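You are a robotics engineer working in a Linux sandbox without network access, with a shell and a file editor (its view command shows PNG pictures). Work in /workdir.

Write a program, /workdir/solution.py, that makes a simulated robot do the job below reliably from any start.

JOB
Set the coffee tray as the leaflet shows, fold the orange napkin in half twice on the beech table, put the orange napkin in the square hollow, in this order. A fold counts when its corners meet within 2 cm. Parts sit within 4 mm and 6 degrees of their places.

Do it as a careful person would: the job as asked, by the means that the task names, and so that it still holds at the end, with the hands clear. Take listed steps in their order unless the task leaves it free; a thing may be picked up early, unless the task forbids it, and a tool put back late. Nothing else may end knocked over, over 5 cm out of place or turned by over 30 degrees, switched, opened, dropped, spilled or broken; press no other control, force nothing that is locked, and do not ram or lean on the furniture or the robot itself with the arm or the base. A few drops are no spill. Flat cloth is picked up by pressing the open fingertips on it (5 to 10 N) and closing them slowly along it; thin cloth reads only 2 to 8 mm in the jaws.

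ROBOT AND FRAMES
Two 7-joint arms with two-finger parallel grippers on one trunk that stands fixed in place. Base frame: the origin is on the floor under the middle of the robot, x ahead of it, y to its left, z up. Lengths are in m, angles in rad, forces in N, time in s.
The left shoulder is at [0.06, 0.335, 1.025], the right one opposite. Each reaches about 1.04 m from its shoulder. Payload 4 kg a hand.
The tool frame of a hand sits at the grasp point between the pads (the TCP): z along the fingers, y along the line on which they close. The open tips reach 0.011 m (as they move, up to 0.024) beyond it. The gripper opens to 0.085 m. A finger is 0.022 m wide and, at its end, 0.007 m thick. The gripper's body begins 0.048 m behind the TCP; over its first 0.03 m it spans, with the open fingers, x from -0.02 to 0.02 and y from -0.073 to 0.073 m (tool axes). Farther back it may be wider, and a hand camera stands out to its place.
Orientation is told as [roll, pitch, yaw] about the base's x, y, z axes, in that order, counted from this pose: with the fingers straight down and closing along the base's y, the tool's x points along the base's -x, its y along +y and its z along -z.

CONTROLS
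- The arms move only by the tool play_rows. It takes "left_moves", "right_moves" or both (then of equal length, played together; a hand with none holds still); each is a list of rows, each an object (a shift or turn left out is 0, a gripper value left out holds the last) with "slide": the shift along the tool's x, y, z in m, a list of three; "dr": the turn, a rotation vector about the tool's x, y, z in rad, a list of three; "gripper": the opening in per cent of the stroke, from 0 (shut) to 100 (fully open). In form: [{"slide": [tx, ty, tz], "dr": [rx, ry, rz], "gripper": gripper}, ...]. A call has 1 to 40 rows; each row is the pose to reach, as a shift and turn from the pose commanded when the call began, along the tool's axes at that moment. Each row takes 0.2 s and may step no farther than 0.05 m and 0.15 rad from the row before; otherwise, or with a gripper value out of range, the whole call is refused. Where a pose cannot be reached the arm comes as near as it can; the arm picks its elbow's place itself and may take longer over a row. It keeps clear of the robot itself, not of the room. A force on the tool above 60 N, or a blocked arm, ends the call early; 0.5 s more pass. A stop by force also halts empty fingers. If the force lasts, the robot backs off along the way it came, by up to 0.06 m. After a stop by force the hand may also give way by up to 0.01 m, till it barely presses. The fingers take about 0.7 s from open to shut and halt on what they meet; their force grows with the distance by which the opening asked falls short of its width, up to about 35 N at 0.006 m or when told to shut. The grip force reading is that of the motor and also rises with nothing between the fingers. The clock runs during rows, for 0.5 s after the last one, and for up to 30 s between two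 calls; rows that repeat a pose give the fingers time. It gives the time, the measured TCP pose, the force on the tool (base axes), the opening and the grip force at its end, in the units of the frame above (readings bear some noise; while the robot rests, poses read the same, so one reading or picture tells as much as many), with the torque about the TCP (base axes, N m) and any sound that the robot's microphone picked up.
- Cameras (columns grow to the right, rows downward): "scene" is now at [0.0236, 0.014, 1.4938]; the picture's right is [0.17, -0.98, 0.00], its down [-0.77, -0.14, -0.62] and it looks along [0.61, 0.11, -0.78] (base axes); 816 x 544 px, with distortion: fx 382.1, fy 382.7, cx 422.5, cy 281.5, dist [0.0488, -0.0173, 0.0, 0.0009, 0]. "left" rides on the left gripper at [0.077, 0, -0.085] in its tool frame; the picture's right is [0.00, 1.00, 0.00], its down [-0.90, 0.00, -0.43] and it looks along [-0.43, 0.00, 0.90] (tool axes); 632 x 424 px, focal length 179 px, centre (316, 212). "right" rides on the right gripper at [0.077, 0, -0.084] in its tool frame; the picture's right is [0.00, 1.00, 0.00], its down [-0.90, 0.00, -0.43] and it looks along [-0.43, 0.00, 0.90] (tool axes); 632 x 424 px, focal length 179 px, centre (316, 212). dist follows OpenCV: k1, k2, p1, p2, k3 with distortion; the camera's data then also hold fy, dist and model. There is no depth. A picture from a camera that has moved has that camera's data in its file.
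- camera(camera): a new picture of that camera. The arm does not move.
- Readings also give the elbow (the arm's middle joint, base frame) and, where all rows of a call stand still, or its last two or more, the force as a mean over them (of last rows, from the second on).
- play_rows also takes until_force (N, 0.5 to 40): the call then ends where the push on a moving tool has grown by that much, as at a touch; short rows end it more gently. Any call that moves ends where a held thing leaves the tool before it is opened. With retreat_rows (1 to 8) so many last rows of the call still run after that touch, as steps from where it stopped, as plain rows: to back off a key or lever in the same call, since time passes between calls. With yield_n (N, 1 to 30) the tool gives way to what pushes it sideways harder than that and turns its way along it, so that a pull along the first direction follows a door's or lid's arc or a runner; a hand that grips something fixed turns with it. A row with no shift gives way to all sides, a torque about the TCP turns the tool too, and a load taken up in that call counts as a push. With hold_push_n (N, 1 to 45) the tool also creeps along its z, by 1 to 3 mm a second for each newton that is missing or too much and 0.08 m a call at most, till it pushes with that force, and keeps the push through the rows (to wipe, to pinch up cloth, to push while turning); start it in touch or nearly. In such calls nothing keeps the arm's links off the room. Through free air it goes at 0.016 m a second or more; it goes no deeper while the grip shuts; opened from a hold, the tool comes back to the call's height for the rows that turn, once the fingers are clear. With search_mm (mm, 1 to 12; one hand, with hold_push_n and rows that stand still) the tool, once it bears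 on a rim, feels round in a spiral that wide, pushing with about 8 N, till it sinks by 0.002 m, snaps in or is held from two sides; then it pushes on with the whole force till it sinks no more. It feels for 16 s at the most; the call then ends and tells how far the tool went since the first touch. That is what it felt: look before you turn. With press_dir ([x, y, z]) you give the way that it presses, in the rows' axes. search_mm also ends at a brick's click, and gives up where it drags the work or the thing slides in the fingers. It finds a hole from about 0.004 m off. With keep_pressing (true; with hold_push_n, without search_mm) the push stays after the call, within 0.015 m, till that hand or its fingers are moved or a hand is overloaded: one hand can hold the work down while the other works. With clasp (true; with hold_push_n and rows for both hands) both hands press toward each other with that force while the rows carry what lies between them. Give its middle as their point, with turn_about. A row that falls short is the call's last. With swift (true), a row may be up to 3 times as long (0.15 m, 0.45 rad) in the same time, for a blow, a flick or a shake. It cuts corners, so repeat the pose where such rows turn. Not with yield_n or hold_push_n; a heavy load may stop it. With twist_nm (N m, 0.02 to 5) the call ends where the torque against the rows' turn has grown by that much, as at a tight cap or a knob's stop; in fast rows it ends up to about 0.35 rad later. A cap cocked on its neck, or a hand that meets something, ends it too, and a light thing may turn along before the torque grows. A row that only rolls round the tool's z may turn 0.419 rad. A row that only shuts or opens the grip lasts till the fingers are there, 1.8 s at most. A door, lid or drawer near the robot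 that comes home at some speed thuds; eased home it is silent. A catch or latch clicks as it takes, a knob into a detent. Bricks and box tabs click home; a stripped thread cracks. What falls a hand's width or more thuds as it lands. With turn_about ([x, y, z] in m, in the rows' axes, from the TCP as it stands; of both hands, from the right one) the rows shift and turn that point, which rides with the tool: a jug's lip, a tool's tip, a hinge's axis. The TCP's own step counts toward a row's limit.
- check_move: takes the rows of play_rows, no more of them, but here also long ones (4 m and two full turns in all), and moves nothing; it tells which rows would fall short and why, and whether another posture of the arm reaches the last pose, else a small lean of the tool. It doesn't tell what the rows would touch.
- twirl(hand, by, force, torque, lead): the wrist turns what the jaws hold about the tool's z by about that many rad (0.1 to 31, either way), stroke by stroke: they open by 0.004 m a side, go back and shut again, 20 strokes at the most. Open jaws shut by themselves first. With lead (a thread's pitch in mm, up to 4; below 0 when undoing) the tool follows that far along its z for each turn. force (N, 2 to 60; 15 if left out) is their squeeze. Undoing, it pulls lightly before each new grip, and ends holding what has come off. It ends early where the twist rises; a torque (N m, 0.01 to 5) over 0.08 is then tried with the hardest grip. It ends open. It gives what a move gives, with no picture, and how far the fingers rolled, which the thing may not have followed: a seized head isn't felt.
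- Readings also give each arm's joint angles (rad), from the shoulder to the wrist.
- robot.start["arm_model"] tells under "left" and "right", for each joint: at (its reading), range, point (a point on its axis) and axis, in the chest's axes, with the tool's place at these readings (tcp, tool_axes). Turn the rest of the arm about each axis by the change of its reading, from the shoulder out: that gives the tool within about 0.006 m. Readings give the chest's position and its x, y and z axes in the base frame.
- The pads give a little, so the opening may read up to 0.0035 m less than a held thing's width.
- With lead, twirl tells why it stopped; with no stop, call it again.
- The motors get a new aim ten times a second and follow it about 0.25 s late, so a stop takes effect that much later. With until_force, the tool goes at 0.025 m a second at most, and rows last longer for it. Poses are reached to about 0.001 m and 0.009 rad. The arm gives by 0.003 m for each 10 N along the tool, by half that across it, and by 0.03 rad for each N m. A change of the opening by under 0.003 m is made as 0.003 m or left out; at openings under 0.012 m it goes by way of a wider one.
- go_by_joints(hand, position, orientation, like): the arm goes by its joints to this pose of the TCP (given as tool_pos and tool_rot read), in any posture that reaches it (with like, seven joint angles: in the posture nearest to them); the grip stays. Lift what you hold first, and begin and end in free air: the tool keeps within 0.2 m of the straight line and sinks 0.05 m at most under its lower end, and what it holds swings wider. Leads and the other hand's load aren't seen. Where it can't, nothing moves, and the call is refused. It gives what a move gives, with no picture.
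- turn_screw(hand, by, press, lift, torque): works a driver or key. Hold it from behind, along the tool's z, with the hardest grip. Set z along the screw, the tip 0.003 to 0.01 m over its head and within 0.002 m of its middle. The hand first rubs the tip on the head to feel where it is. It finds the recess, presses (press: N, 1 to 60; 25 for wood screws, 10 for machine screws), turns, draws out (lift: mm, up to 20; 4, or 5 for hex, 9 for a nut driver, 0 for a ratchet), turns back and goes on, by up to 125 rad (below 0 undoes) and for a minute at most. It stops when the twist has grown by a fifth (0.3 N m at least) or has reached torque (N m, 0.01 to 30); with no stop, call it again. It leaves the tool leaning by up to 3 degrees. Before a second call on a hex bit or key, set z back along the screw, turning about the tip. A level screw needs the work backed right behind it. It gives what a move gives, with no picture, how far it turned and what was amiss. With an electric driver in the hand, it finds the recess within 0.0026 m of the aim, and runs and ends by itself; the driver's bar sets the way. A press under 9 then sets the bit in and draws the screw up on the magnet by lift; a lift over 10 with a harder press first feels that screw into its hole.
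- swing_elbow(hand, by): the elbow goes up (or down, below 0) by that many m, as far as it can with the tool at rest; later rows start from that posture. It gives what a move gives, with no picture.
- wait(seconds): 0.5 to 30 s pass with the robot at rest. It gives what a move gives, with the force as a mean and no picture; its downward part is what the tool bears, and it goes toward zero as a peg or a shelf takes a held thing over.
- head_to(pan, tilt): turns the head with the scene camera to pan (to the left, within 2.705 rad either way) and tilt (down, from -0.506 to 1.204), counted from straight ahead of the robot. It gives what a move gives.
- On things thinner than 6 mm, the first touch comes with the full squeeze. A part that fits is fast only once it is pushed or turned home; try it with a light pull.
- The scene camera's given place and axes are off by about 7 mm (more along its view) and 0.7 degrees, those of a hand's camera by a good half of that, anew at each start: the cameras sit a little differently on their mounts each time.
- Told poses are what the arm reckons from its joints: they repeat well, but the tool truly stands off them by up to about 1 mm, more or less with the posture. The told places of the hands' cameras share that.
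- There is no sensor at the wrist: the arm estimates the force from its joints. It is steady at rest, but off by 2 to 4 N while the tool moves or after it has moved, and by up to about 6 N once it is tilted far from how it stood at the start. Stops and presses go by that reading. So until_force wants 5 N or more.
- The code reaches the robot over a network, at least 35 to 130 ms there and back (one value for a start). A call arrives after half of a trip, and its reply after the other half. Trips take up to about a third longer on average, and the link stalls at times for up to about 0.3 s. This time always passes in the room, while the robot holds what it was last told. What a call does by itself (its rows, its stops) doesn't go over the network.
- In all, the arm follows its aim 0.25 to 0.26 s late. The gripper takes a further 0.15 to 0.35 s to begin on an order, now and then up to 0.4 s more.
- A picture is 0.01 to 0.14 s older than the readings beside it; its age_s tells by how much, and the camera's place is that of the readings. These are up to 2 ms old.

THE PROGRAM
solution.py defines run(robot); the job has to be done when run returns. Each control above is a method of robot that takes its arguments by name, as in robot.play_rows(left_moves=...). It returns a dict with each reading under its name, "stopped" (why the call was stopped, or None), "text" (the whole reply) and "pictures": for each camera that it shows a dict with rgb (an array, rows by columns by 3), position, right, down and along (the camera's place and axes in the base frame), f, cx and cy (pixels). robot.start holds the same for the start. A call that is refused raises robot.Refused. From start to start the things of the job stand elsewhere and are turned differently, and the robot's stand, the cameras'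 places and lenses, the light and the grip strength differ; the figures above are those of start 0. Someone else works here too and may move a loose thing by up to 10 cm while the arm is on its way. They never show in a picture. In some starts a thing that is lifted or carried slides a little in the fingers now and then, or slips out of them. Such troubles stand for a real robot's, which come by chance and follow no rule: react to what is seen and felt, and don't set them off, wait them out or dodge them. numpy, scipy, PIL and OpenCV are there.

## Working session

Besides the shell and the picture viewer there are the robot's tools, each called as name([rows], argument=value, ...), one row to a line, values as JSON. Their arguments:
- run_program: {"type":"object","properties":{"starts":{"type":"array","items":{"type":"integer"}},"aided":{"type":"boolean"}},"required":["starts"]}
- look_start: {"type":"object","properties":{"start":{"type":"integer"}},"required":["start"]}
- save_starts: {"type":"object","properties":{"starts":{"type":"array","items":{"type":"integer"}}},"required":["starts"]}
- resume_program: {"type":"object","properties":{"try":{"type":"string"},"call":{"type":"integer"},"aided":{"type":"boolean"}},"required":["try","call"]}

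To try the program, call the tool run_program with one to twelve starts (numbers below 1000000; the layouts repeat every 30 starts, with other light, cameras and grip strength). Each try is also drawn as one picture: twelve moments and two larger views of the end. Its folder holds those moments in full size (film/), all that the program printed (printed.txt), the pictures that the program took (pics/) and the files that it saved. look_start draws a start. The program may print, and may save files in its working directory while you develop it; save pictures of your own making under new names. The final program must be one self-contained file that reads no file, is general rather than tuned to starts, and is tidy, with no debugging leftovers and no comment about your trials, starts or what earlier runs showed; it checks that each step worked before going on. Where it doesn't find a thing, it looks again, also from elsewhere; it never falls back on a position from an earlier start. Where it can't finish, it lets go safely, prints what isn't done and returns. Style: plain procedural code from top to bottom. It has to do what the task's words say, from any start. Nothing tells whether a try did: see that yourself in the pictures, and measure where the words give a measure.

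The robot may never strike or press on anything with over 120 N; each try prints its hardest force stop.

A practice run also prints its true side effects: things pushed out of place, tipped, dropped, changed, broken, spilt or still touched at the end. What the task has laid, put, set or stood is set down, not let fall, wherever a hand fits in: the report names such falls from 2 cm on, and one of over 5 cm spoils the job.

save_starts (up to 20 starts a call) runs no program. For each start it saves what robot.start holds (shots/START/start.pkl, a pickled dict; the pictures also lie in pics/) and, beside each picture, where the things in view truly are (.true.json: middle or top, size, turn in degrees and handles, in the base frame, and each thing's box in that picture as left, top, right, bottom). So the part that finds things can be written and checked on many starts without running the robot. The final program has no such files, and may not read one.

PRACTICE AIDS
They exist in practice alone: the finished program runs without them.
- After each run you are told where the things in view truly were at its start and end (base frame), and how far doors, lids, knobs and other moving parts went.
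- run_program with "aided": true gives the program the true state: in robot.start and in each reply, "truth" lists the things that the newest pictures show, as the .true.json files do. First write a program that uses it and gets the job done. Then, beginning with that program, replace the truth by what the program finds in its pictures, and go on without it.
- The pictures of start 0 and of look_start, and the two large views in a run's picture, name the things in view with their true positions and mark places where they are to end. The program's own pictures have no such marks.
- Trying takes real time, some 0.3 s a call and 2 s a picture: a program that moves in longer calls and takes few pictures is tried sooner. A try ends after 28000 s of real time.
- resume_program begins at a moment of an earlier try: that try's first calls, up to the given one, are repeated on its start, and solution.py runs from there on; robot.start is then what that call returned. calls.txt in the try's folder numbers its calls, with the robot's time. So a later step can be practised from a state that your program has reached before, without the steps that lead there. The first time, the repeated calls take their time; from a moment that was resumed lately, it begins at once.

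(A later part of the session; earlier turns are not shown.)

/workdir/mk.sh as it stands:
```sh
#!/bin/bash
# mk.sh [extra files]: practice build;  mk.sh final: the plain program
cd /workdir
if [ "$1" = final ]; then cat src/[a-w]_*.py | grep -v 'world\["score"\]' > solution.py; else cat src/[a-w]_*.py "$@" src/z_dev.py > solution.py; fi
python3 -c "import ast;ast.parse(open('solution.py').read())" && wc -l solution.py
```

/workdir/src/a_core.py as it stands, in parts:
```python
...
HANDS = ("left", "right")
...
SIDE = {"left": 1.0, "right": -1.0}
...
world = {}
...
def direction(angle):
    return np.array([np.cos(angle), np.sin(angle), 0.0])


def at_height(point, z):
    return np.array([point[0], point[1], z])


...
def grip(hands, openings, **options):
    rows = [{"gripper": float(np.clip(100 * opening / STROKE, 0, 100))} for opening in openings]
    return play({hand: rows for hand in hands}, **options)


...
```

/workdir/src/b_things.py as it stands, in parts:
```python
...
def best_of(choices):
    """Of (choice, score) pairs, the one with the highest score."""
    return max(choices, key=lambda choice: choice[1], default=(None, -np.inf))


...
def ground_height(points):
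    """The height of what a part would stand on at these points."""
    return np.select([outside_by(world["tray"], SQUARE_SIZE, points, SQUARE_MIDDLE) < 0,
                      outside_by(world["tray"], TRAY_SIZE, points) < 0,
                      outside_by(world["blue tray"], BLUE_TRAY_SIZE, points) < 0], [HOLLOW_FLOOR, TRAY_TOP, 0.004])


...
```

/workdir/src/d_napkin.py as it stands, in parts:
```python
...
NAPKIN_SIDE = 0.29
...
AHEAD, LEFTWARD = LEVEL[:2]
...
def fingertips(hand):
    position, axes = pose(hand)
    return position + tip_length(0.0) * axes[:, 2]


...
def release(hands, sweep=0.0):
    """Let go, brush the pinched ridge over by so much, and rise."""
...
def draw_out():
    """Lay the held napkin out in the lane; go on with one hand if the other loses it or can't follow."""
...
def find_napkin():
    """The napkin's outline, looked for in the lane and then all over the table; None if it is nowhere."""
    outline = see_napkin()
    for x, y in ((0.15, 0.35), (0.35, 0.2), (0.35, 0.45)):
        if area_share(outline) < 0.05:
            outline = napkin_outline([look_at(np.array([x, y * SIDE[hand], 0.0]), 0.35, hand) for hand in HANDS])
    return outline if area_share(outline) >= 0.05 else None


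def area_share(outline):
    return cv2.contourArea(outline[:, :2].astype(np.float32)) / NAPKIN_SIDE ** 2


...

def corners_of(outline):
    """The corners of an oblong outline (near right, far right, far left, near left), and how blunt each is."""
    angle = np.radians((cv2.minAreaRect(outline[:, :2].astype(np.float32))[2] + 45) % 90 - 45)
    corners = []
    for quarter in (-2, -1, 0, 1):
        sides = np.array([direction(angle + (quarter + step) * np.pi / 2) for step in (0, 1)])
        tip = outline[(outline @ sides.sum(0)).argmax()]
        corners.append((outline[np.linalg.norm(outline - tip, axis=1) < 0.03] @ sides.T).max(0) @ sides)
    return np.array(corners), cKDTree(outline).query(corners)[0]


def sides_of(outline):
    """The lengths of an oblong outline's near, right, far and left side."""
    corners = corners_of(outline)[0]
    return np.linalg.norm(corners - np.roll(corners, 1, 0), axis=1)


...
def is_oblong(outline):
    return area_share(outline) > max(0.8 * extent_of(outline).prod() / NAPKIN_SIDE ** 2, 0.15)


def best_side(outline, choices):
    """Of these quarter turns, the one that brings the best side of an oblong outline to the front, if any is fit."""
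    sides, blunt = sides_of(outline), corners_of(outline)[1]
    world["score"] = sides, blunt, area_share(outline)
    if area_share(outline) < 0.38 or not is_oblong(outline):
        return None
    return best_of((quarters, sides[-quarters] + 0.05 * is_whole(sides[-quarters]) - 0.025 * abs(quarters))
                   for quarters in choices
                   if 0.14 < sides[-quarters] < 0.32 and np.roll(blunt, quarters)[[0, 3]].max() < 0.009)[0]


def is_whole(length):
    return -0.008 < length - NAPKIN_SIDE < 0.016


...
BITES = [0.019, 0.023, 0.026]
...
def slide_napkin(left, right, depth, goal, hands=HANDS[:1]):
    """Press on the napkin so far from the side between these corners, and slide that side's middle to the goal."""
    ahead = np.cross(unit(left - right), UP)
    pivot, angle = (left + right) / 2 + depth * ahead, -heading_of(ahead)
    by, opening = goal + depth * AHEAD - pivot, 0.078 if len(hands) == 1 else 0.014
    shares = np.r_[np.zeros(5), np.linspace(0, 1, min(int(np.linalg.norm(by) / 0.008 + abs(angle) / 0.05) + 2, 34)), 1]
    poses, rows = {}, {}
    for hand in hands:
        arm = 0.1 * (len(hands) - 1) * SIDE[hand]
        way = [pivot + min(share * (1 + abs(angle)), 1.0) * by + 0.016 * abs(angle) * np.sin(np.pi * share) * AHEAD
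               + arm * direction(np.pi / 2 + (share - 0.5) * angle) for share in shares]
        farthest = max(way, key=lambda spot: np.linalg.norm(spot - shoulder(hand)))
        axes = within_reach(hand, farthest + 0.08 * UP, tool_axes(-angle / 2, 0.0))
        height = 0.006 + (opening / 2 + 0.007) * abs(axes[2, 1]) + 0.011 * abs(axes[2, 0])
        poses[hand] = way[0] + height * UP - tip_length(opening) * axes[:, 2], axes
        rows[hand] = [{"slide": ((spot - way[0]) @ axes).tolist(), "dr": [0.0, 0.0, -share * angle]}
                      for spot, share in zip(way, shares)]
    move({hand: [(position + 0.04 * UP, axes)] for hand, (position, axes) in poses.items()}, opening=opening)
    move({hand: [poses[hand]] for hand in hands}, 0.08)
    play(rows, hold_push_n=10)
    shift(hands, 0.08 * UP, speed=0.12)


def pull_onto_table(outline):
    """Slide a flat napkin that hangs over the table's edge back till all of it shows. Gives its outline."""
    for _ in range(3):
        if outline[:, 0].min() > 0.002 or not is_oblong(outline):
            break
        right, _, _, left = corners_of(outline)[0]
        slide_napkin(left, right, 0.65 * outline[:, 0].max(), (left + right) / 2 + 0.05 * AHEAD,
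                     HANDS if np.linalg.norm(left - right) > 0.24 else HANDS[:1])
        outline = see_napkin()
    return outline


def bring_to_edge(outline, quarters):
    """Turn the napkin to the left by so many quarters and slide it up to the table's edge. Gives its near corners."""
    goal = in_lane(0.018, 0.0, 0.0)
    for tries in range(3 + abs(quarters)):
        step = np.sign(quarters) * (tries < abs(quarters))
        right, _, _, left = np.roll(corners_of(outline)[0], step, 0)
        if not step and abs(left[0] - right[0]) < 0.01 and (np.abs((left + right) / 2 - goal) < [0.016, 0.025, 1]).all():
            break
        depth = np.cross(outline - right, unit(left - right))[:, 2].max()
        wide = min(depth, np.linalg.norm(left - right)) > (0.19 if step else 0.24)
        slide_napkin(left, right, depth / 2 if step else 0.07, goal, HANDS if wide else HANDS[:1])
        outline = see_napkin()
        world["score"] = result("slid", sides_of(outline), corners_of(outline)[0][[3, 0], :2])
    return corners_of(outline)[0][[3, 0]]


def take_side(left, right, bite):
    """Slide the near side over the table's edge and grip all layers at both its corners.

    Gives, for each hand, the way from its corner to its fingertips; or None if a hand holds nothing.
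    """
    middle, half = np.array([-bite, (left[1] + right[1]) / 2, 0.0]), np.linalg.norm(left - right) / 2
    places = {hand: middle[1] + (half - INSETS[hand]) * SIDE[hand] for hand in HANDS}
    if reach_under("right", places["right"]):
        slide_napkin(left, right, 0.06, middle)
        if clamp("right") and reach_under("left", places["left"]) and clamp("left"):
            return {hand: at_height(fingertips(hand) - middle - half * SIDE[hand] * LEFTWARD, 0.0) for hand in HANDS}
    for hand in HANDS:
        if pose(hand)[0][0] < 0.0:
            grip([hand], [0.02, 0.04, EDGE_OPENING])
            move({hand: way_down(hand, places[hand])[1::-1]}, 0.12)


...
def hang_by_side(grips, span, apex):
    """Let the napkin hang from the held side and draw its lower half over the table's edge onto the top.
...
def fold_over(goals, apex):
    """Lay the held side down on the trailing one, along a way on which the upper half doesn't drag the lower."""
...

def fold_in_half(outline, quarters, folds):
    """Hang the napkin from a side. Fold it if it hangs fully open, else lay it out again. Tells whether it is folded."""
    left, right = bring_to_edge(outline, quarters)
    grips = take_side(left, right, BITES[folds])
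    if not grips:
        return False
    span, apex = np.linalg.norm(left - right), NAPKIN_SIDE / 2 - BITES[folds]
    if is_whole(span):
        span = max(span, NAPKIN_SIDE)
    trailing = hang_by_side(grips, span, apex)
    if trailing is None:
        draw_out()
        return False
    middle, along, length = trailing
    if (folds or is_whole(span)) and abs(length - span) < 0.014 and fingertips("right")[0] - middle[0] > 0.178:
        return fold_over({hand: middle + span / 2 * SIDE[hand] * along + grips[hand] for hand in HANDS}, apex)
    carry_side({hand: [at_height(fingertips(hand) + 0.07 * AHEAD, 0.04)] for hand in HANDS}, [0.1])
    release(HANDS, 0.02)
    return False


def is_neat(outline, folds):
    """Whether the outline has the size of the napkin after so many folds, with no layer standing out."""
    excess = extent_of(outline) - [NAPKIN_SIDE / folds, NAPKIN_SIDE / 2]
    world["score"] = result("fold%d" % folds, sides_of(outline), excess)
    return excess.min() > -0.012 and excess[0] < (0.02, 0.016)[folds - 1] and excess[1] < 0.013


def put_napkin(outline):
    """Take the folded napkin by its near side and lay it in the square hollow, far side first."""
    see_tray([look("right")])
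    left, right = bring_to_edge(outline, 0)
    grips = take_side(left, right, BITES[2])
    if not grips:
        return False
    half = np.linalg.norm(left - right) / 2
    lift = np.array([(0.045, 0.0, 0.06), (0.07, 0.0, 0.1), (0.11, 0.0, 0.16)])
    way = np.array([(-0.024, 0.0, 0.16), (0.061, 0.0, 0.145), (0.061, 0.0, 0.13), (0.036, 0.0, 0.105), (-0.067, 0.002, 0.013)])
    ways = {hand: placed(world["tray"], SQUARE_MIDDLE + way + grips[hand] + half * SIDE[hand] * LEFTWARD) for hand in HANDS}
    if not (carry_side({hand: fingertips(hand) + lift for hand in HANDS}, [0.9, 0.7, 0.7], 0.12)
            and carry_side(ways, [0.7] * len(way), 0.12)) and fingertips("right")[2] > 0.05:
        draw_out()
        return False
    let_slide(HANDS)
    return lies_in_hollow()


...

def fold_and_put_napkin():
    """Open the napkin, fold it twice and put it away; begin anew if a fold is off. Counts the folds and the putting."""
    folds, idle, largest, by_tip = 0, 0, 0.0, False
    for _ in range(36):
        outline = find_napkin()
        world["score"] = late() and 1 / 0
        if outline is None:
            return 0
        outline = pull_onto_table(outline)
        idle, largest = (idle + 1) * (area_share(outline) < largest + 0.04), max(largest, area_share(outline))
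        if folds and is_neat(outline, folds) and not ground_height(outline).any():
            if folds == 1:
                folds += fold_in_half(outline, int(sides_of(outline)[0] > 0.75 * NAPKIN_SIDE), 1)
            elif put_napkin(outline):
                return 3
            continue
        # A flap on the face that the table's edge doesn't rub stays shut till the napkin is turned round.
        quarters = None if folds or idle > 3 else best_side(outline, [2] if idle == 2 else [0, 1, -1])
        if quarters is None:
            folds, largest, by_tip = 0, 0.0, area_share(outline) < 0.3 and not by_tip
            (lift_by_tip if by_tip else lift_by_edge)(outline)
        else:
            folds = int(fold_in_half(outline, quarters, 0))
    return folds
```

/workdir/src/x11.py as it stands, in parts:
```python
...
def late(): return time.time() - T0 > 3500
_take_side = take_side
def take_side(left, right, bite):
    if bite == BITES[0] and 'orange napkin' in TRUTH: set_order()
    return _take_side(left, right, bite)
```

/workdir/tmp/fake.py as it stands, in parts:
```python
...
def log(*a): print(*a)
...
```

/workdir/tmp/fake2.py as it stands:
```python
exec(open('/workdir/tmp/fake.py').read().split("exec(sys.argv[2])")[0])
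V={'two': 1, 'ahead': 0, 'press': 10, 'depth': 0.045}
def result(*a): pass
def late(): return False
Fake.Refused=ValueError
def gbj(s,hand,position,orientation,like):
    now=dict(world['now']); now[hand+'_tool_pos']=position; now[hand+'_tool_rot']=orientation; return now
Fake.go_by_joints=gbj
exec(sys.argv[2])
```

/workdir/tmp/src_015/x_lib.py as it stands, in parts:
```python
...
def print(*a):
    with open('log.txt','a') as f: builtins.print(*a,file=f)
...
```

View /workdir/runs/040_start3/pics/000_scene.png

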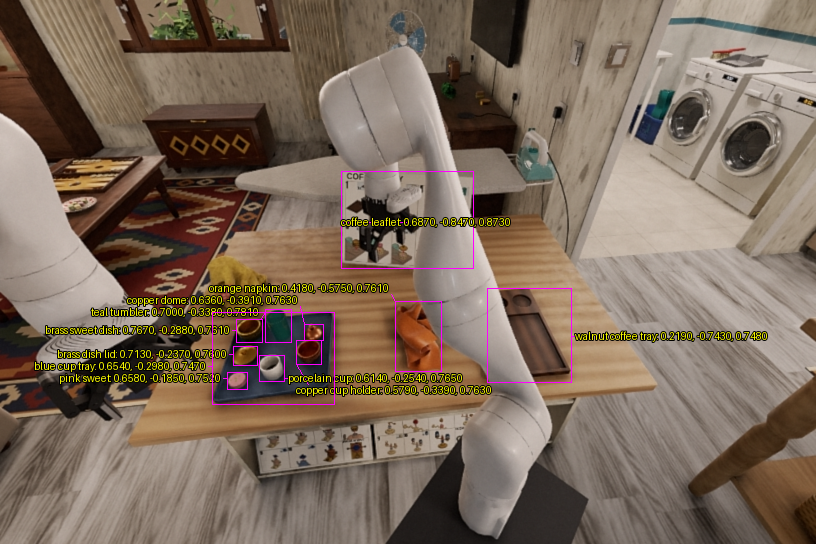

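View /workdir/runs/011_start3/film.png

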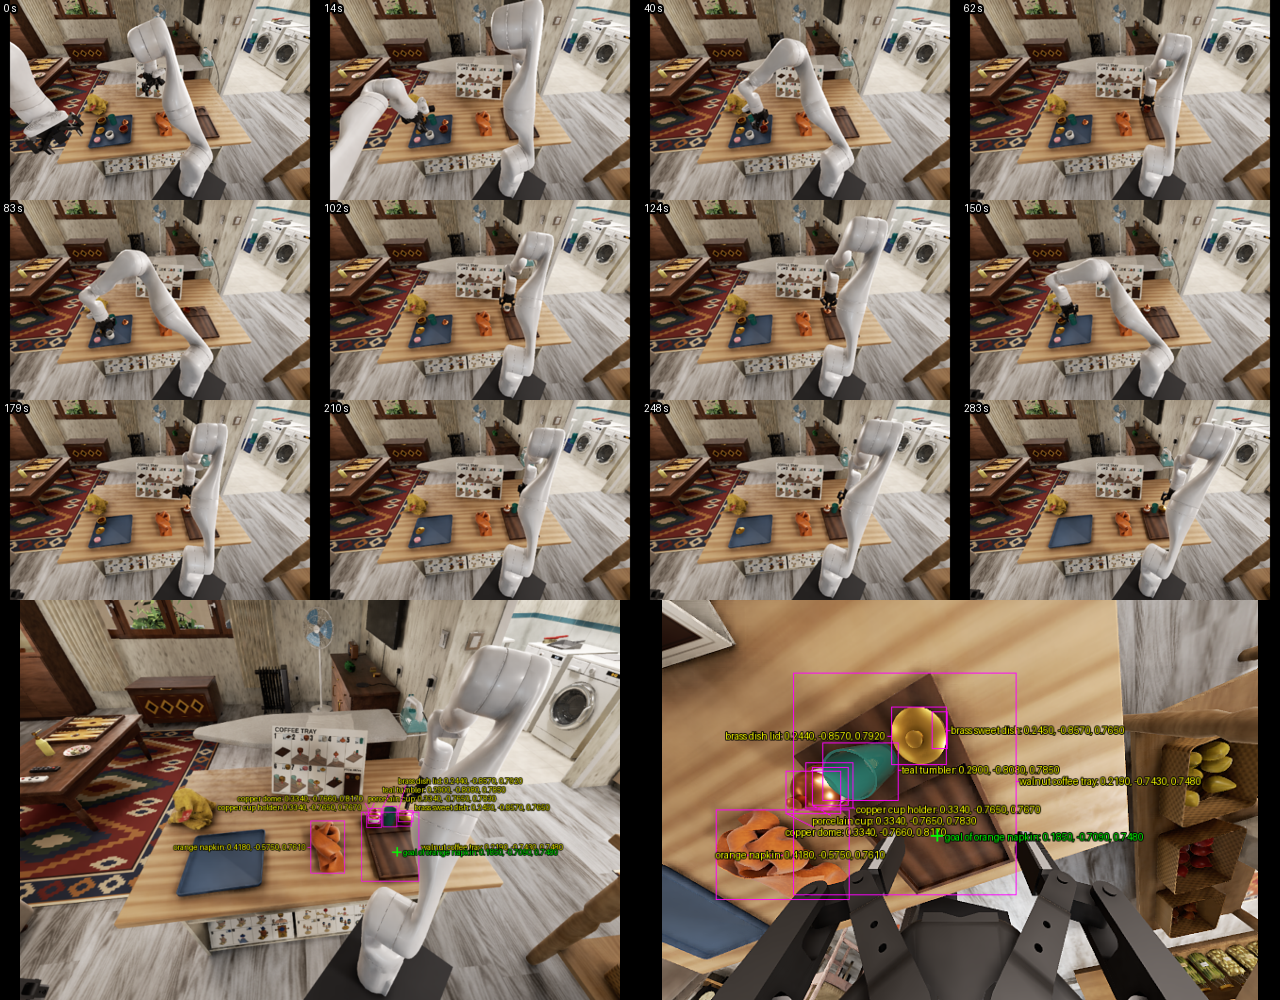

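```bash
cd /workdir; python3 tmp/strip.py 039 8 9:345:732 4:340:665; python3 -c "
import cv2; print(cv2.imread('/workdir/tmp/a.jpg').shape)"
```

```text
(1764, 1704, 3)
```

View /workdir/tmp/a.jpg

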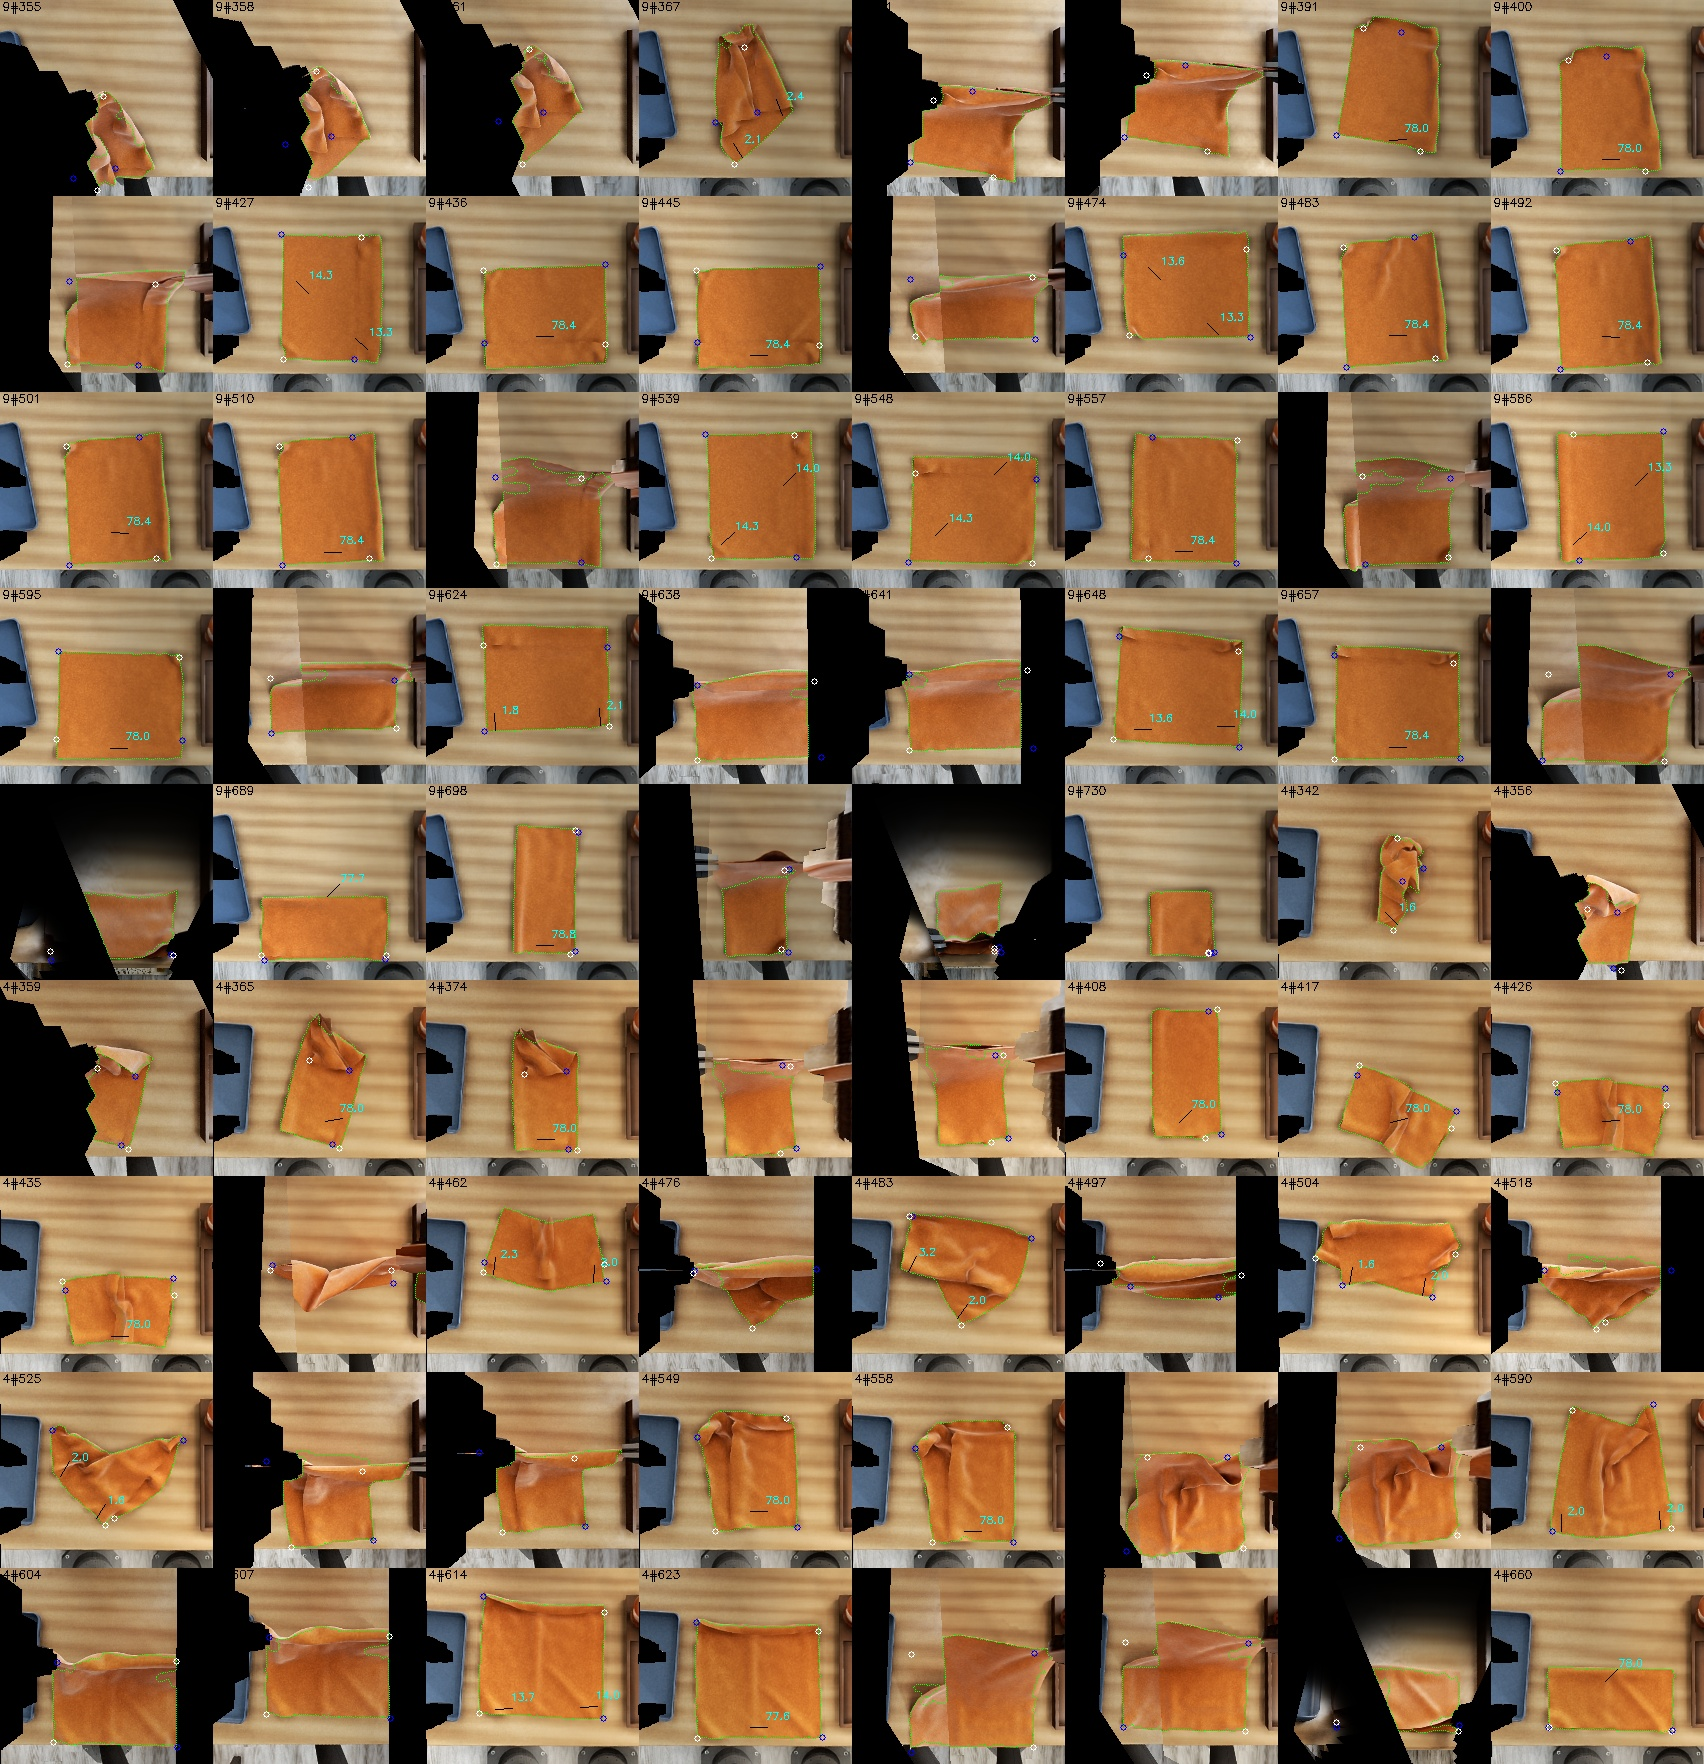

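```bash
cd /workdir; python3 - <<'E'
def rep(a,b):
    global s
    assert s.count(a)==1,(s.count(a),a)
    s=s.replace(a,b)
p='src/d_napkin.py'; s=open(p).read()
rep(s[s.index('def best_side('):s.index('def is_whole(')],'''def bluntness_of(outline):
    """For the near, right, far and left side of an oblong outline: how much its blunter corner lacks."""
    lacks = cKDTree(outline).query(corners_of(outline))[0]
    return np.maximum(lacks, np.roll(lacks, 1))


def best_side(outline, choices):
    """Of these quarter turns, the one that brings the best side of an oblong outline to the front, if any is fit."""
    sides, blunt = sides_of(outline), bluntness_of(outline)
    world["score"] = sides, blunt, area_share(outline)
    if area_share(outline) < 0.38 or not is_oblong(outline):
        return None
    merits = sides + 0.05 * is_whole(sides) - 0.03 * (blunt > 0.009)
    fit = (sides > 0.14) & (sides < 0.32) & (blunt < np.where(is_whole(sides), 0.018, 0.009))
    return best_of((quarters, merits[-quarters] - 0.025 * abs(quarters)) for quarters in choices if fit[-quarters])[0]


''')
rep('    return -0.008 < length - NAPKIN_SIDE < 0.016','    return abs(length - NAPKIN_SIDE - 0.004) < 0.012')
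rep('''"""The corners of an oblong outline (near right, far right, far left, near left), and how blunt each is."""''','''"""Where the sides of an oblong outline meet: near right, far right, far left and near left."""''')
rep('    return np.array(corners), cKDTree(outline).query(corners)[0]','    return np.array(corners)')
rep('    return corners_of(outline)[0][[3, 0]]\n','    return outline\n')
s=s.replace('corners_of(outline)[0]','corners_of(outline)')
rep("slide it up to the table's edge. Gives its near corners.","slide it up to the table's edge. Gives its outline.")
rep('def take_side(left, right, bite):','def take_side(outline, bite):')
rep('''    middle, half = np.array([-bite,''','''    right, _, _, left = corners_of(outline)
    middle, half = np.array([-bite,''')
rep('''    poses, rows = {}, {}
    for hand in hands:
        arm = 0.1 * (len(hands) - 1) * SIDE[hand]
        way = [pivot + min(share * (1 + abs(angle)), 1.0) * by + 0.016 * abs(angle) * np.sin(np.pi * share) * AHEAD
               + arm * direction(np.pi / 2 + (share - 0.5) * angle) for share in shares]
''','''    # The napkin turns as far from the table's edge as its way allows, so that no corner drops over it.
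    gone = np.clip(shares * (1 + abs(angle)) - abs(angle) * (by[0] < 0), 0.0, 1.0)
    middles = pivot + np.outer(gone, by) + np.outer(0.016 * abs(angle) * np.sin(np.pi * shares), AHEAD)
    poses, rows = {}, {}
    for hand in hands:
        arm = 0.1 * (len(hands) - 1) * SIDE[hand]
        way = middles + [arm * direction(np.pi / 2 + (share - 0.5) * angle) for share in shares]
''')
rep(s[s.index('def fold_in_half('):s.index('def is_neat(')],'''def fold_in_half(outline, quarters, folds, slack):
    """Hang the napkin from a side. Fold it if it hangs fully open, else lay it out again. Tells whether it is folded."""
    outline = bring_to_edge(outline, quarters)
    grips = take_side(outline, BITES[folds])
    if not grips:
        return False
    span, apex = sides_of(outline)[0], NAPKIN_SIDE / 2 - BITES[folds]
    if is_whole(span):
        span = max(span, NAPKIN_SIDE)
    trailing = hang_by_side(grips, span, apex)
    if trailing is None:
        draw_out()
        return False
    middle, along, length = trailing
    behind = (fingertips("left") + fingertips("right")) / 2 - middle
    if ((folds or is_whole(span)) and bluntness_of(outline)[0] < 0.005 + slack / 2
            and abs(length - span) < slack and behind[0] > 0.178 and abs(behind[1]) < 0.06):
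        return fold_over({hand: middle + span / 2 * SIDE[hand] * along + grips[hand] for hand in HANDS}, apex)
    carry_side({hand: [at_height(fingertips(hand) + 0.07 * AHEAD, 0.04)] for hand in HANDS}, [0.1])
    release(HANDS, 0.02)
    return False


''')
rep('''    left, right = bring_to_edge(outline, 0)
    grips = take_side(left, right, BITES[2])
    if not grips:
        return False
    half = np.linalg.norm(left - right) / 2
''','''    outline = bring_to_edge(outline, 0)
    grips = take_side(outline, BITES[2])
    if not grips:
        return False
    half = sides_of(outline)[0] / 2
''')
rep(s[s.index('def fold_and_put_napkin('):],'''def fold_and_put_napkin():
    """Open the napkin, fold it twice and put it away; begin anew if a fold is off. Counts the folds and the putting."""
    folds, idle, largest, by_tip = 0, 0, 0.0, False
    # The slack for a curled corner grows, since a crease may never come out.
    for slack in np.minimum(0.007 + 0.001 * np.arange(36), 0.022):
        outline = find_napkin()
        world["score"] = late() and 1 / 0
        if outline is None:
            return 0
        outline = pull_onto_table(outline)
        if folds and is_neat(outline, folds) and not ground_height(outline).any():
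            if folds == 1:
                folds += fold_in_half(outline, int(sides_of(outline)[0] > 0.75 * NAPKIN_SIDE), 1, slack)
            elif put_napkin(outline):
                return 3
            continue
        idle = idle + 1 if area_share(outline) < min(largest + 0.04, 0.96) else 0
        largest = max(largest, area_share(outline))
        # A flap on the face that the table's edge doesn't rub stays shut till the napkin is turned round.
        quarters = None if folds or idle > 3 else best_side(outline, [2] if idle == 2 else [0, 1, -1])
        if quarters is None:
            folds, largest, by_tip = 0, 0.0, area_share(outline) < 0.3 and not by_tip
            (lift_by_tip if by_tip else lift_by_edge)(outline)
        else:
            folds = int(fold_in_half(outline, quarters, 0, slack))
    return folds
''')
open(p,'w').write(s)
p='src/x11.py'; s=open(p).read()
rep('def take_side(left, right, bite):','def take_side(outline, bite):')
rep('_take_side(left, right, bite)','_take_side(outline, bite)')
rep('> 3500','> 3300 and not world.get("near end")')
s+='''_is_neat = is_neat
def is_neat(outline, folds):
    world['near end'] = _is_neat(outline, folds) and time.time() - T0 < 3700
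    return _is_neat(outline, folds) if not world['near end'] else True
'''
open(p,'w').write(s)
E
cat > src/x12.py <<'E'
# fault injection, cloth only
FAULTS = {31: ['clamp left 0', 'clamp right 1', 'clamp left 2'], 43: ['clamp left 1', 'drop left 0'], 40: ['drop right 1']}
def my_start(): return int(os.getcwd().split('start')[-1])
_set_tray, _clamp, _carry_side, _take_side2 = set_tray, clamp, carry_side, take_side
def set_tray():
    return True if my_start() in FAULTS else _set_tray()
def take_side(outline, bite):
    world['stage'] = BITES.index(bite); return _take_side2(outline, bite)
def fault(kind, hand):
    key = f"{kind} {hand} {world['stage']}"
    if key in FAULTS.get(my_start(), []):
        FAULTS[my_start()].remove(key); log('RESULT FAULT', key); return True
def clamp(hand):
    return not fault('clamp', hand) and _clamp(hand)
def carry_side(ways, pitches, speed=0.17):
    for hand in HANDS:
        if fault('drop', hand):
            _carry_side({h: ways[h][:2] for h in HANDS}, pitches[:2], speed); grip([hand], [0.03, 0.03, 0.03, 0.03, 0.0])
            return _carry_side({h: ways[h][2:] for h in HANDS}, pitches[2:], speed)
    return _carry_side(ways, pitches, speed)
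E
./mk.sh src/x11.py src/x12.py; head -1 runs/039_start2/log.txt; python3 tmp/fake2.py 039_start9 "
for k in (391,427,474,539,586,624,648): o=at(k); print(k,best_side(o,[0,1,-1]),world['score'])
globals()['see_napkin']=lambda:o
VERB=1
print(fold_in_half(o,1,0,0.01)); o=at(730); globals()['lies_in_hollow']=lambda:1; print(put_napkin(o))" | tail -90
```

```text
1965 solution.py
 /workdir/runs/039_start2 2
391 -1 (array([0.2348, 0.2953, 0.2019, 0.2672]), array([0.0028, 0.0097, 0.0118, 0.0118]), 0.7267687258020364)
427 -1 (array([0.2296, 0.2985, 0.231 , 0.291 ]), array([0.0067, 0.0067, 0.0054, 0.006 ]), 0.8061741680636894)
474 0 (array([0.2876, 0.2475, 0.297 , 0.2434]), array([0.0118, 0.0053, 0.0053, 0.0118]), 0.8446462601708773)
539 -1 (array([0.2431, 0.3005, 0.2469, 0.2918]), array([0.004 , 0.004 , 0.002 , 0.0031]), 0.860404281087759)
586 -1 (array([0.2449, 0.295 , 0.2493, 0.3063]), array([0.011 , 0.011 , 0.0025, 0.0051]), 0.8668118441255062)
624 0 (array([0.2905, 0.2357, 0.2944, 0.2504]), array([0.0024, 0.0036, 0.0036, 0.0023]), 0.8369277633726604)
648 0 (array([0.2946, 0.2498, 0.2914, 0.2669]), array([0.0036, 0.0031, 0.0057, 0.0057]), 0.893806480881951)
    l [261  70  46] h-0.8 z[0. 0.]  r [115 -68  49] h-0.8 z[0.15 0.09] 
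    l [261  70   6] h-0.8 z[0. 0.]  r [115 -68   9] h-0.8 z[0.15 0.09] 
    l [93 58  6] h0.8 z[0. 0.]  r [238 -80   9] h0.8 z[0.15 0.09] 
    l [93 58 86] h0.8 z[0. 0.]  r [238 -80  89] h0.8 z[0.15 0.09] 
    l [128 105  46] h-0.0 z[0. 0.]  r [123 -95  46] h-0.0 z[0. 0.] 
    l [128 105   6] h-0.0 z[0. 0.]  r [123 -95   6] h-0.0 z[0. 0.] 
    l [85 89  6] h0.0 z[0. 0.]  r [  91 -111    6] h0.0 z[0. 0.] 
    l [85 89 86] h0.0 z[0. 0.]  r [  91 -111   86] h0.0 z[0. 0.] 
    l [128 105  46] h-0.0 z[0. 0.]  r [123 -95  46] h-0.0 z[0. 0.] 
    l [128 105   6] h-0.0 z[0. 0.]  r [123 -95   6] h-0.0 z[0. 0.] 
    l [85 89  6] h0.0 z[0. 0.]  r [  91 -111    6] h0.0 z[0. 0.] 
    l [85 89 86] h0.0 z[0. 0.]  r [  91 -111   86] h0.0 z[0. 0.] 
    l [128 105  46] h-0.0 z[0. 0.]  r [123 -95  46] h-0.0 z[0. 0.] 
    l [128 105   6] h-0.0 z[0. 0.]  r [123 -95   6] h-0.0 z[0. 0.] 
    l [85 89  6] h0.0 z[0. 0.]  r [  91 -111    6] h0.0 z[0. 0.] 
    l [85 89 86] h0.0 z[0. 0.]  r [  91 -111   86] h0.0 z[0. 0.] 
    r [  91 -111  121] h0.0 z[0. 0.] 
    r [ -27 -126  -12] h1.7 z[0.87 0.11] 
    r [   8 -126   20] h1.7 z[0.97 0.1 ] 
    l [115   6  36] h-0.0 z[0. 0.] 
    l [115   6  -4] h-0.0 z[0. 0.] 
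    l [41  9 -4] h0.0 z[0. 0.] 
    l [41  9 76] h0.0 z[0. 0.] 
    r [  -2 -126    2] h1.7 z[0.97 0.1 ] 
    l [ 41   9 121] h0.0 z[0. 0.] 
    l [-40 131  -8] h0.7 z[ 0.63 -0.76] 
    l [  1 132  20] h0.8 z[ 0.71 -0.68] 
    l [ -8 134   2] h0.8 z[ 0.71 -0.68] 
    l [220 114 137] h1.5 z[ 0.07 -0.68]  r [ 220 -146  124] h1.6 z[0.1 0.1] 
RESULT trail [55.  7.] 0.052 295 of 295 behind 165 w 2.5 2.5
    l [290 114  47] h1.5 z[ 0.07 -0.68]  r [ 290 -146   41] h1.6 z[0.18 0.14] 
    l [290 114  47] h1.5 z[ 0.07 -0.68]  r [ 290 -146   41] h1.6 z[0.18 0.14] 
    l [320 114  55] h1.4 z[ 0.12 -0.69]  r [ 320 -146   44] h1.6 z[0.23 0.16] 
    l [320 114 115] h1.4 z[ 0.12 -0.69]  r [ 320 -146  104] h1.6 z[0.23 0.16] FAR
False
    r [-27 -68 -12] h1.7 z[0.87 0.11] 
    r [  8 -68  20] h1.7 z[0.97 0.1 ] 
    l [77 -6 36] h-0.0 z[0. 0.] 
    l [77 -6 -4] h-0.0 z[0. 0.] 
    l [34 -5 -4] h0.0 z[0. 0.] 
    l [34 -5 76] h0.0 z[0. 0.] 
    r [ -2 -68   2] h1.7 z[0.97 0.1 ] 
    l [ 34  -5 121] h0.0 z[0. 0.] 
    l [-40  45  -8] h0.7 z[ 0.63 -0.76] 
    l [ 1 45 20] h0.8 z[ 0.71 -0.68] FAR
    l [-8 48  2] h0.8 z[ 0.71 -0.68] 
    l [102  48 168] h1.0 z[ 0.47 -0.68]  r [108 -68 163] h1.6 z[0.64 0.1 ] 
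    l [ 104 -249   27] h1.0 z[ 0.47 -0.68]  r [ 111 -365   22] h1.6 z[0.64 0.1 ] 
    l [ 104 -249   30] h0.6 z[ 0.47 -0.68]  r [ 111 -365   25] h1.6 z[0.64 0.1 ] 
    l [ 104 -249   31] h1.0 z[ 0.47 -0.68]  r [ 111 -365   26] h1.6 z[0.64 0.1 ] 
    l [  82 -237   41] h0.6 z[ 0.47 -0.68]  r [  86 -367   39] h1.6 z[0.64 0.1 ] 
    l [  68 -218   56] h1.0 z[ 0.47 -0.68]  r [  67 -370   60] h1.6 z[0.64 0.1 ] FAR
    l [  99 -164  153] h0.2 z[ 0.26 -0.45]  r [  99 -425  154] h1.6 z[0.3  0.06] 
    l [ 108 -148  180] h1.5 z[ 0.18 -0.37]  r [ 107 -440  181] h1.6 z[0.2  0.05] 
1
```

```bash
cd /workdir && cat mk.sh && wc -l src/*.py solution.py && cat src/x11.py src/x12.py
```

```text
#!/bin/bash
# mk.sh [extra files]: practice build;  mk.sh final: the plain program
cd /workdir
if [ "$1" = final ]; then cat src/[a-w]_*.py | grep -v 'world\["score"\]' > solution.py; else cat src/[a-w]_*.py "$@" src/z_dev.py > solution.py; fi
python3 -c "import ast;ast.parse(open('solution.py').read())" && wc -l solution.py
   389 src/a_core.py
   334 src/b_things.py
   488 src/c_parts.py
   598 src/d_napkin.py
    47 src/w_run.py
    17 src/x1.py
    21 src/x10.py
    20 src/x11.py
    20 src/x12.py
    26 src/x2.py
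    38 src/x3.py
    33 src/x4.py
    26 src/x5.py
    55 src/x6.py
    31 src/x7.py
    30 src/x8.py
    22 src/x9.py
   116 src/x_lib.py
    69 src/z_dev.py
  1965 solution.py
  4345 total


TRACE = 'set_tray lift_by_tip lift_by_edge pinch stretch draw_out best_side reach_under clamp slide_napkin take_side fold_in_half fold_over let_slide put_napkin rest_both'.split()
def true_corners(): return np.array([to_frame(c) for c in TRUTH['orange napkin']['own_corners']]) * 1000
def set_order():
    c = true_corners(); near = np.argsort(c[:, 0]); tr, tl = sorted(near[:2], key=lambda i: c[i, 1]); br, bl = sorted(near[2:], key=lambda i: c[i, 1])
    world['order'] = [bl, tl, tr, br]; log('RESULT before', c[world['order']].round().astype(int).tolist())
def result(tag, *extra):
    if 'orange napkin' not in TRUTH: return log('RESULT', tag, *[(1000 * e).round().astype(int).tolist() for e in extra])
    c = true_corners()[world.get('order', [0, 1, 2, 3])]
    log('RESULT', tag, c[0].round().astype(int).tolist(), *[(a - b).round().astype(int).tolist() for a, b in ((c[1], c[0]), (c[2], c[3]), (c[3], c[0]))], 'max %d' % max(np.linalg.norm(a - b) for a in c for b in c), 'top %d' % (1000 * TRUTH['orange napkin']['top_z'] - 740), *[(1000 * e).round().astype(int).tolist() for e in extra])
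def late(): return time.time() - T0 > 3300 and not world.get("near end")
_take_side = take_side
def take_side(outline, bite):
    if bite == BITES[0] and 'orange napkin' in TRUTH: set_order()
    return _take_side(outline, bite)
_is_neat = is_neat
def is_neat(outline, folds):
    world['near end'] = _is_neat(outline, folds) and time.time() - T0 < 3700
    return _is_neat(outline, folds) if not world['near end'] else True
# fault injection, cloth only
FAULTS = {31: ['clamp left 0', 'clamp right 1', 'clamp left 2'], 43: ['clamp left 1', 'drop left 0'], 40: ['drop right 1']}
def my_start(): return int(os.getcwd().split('start')[-1])
_set_tray, _clamp, _carry_side, _take_side2 = set_tray, clamp, carry_side, take_side
def set_tray():
    return True if my_start() in FAULTS else _set_tray()
def take_side(outline, bite):
    world['stage'] = BITES.index(bite); return _take_side2(outline, bite)
def fault(kind, hand):
    key = f"{kind} {hand} {world['stage']}"
    if key in FAULTS.get(my_start(), []):
        FAULTS[my_start()].remove(key); log('RESULT FAULT', key); return True
def clamp(hand):
    return not fault('clamp', hand) and _clamp(hand)
def carry_side(ways, pitches, speed=0.17):
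    for hand in HANDS:
        if fault('drop', hand):
            _carry_side({h: ways[h][:2] for h in HANDS}, pitches[:2], speed); grip([hand], [0.03, 0.03, 0.03, 0.03, 0.0])
            return _carry_side({h: ways[h][2:] for h in HANDS}, pitches[2:], speed)
    return _carry_side(ways, pitches, speed)
```

```bash
cd /workdir && cat tmp/res.sh && cat src/w_run.py
```

```text
for d in $(ls -d runs/$1_start${2:-*} | sort -V); do echo "== ${d#runs/}"; awk '/^ *#[0-9]+/{match($0,/#[0-9]+/); k=substr($0,RSTART,RLENGTH)} /> lift_by_tip/{m=m "1"} /> lift_by_edge/{m=m "2"} /> fold_in_half/{match($0,/>, -?[0-9]/); m=m "q" substr($0,RSTART+3,RLENGTH-3)} /RESULT slid/{m=m "s"; next} /RESULT before/{next} /< clamp  False/{m=m "X"} /> draw_out/{m=m "d"} /RESULT|Error/{print k, m, $0; m=""}' $d/log.txt | sed 's/  *RESULT//; s/, /,/g; s/: division by zero//; s/1d/1/g; s/2d/2/g' | cut -c1-150; done


# ---------------------------------------------------------------- the job

def do_job(done):
    """Take the steps in their order, and note in done which of them hold."""
    if not survey():
        print("The table with the two trays was not found.")
        return
    done["setting the coffee tray"] = set_tray()
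    if not done["setting the coffee tray"]:
        return
    rest_both()
    if max(shoulder(hand)[0] for hand in HANDS) > -WRIST_TO_TCP:
        print("The hands have no room between the trunk and the table's edge.")
        return
    world["heap"] = np.zeros((0, 3))
    steps = fold_and_put_napkin()
    done["folding the napkin twice"], done["putting the napkin in the square hollow"] = steps >= 2, steps == 3
    find_heap([look("right")])
    done["setting the coffee tray"] = set_tray()


def clear_hands():
    """Set down what the hands still hold, and bring them to their rest."""
    for hand in HANDS:
        if world["now"][hand + "_gripper_force"] > 5:
            shift([hand], (0.02 - fingertips(hand)[2]) * UP, speed=0.025, until_force=8)
            let_go(hand, width(hand) + JAW_ROOM)
    rest_both()


def run(robot):
    world.clear()
    world.update(robot=robot, now=robot.start, axes=LEVEL, origin=TABLE_HEIGHT * UP, set={}, heap=np.zeros((0, 3)))
    done = {"setting the coffee tray": False, "folding the napkin twice": False,
            "putting the napkin in the square hollow": False}
    try:
        do_job(done)
    except (robot.Refused, ValueError, LookupError) as error:
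        print("The work had to stop:", error)
    clear_hands()
    for name in SECTIONS:
        if name not in world["set"]:
            print("Not in its place on the tray: the", name)
    for step in done:
        print("Done:" if done[step] else "Not done:", step)
```

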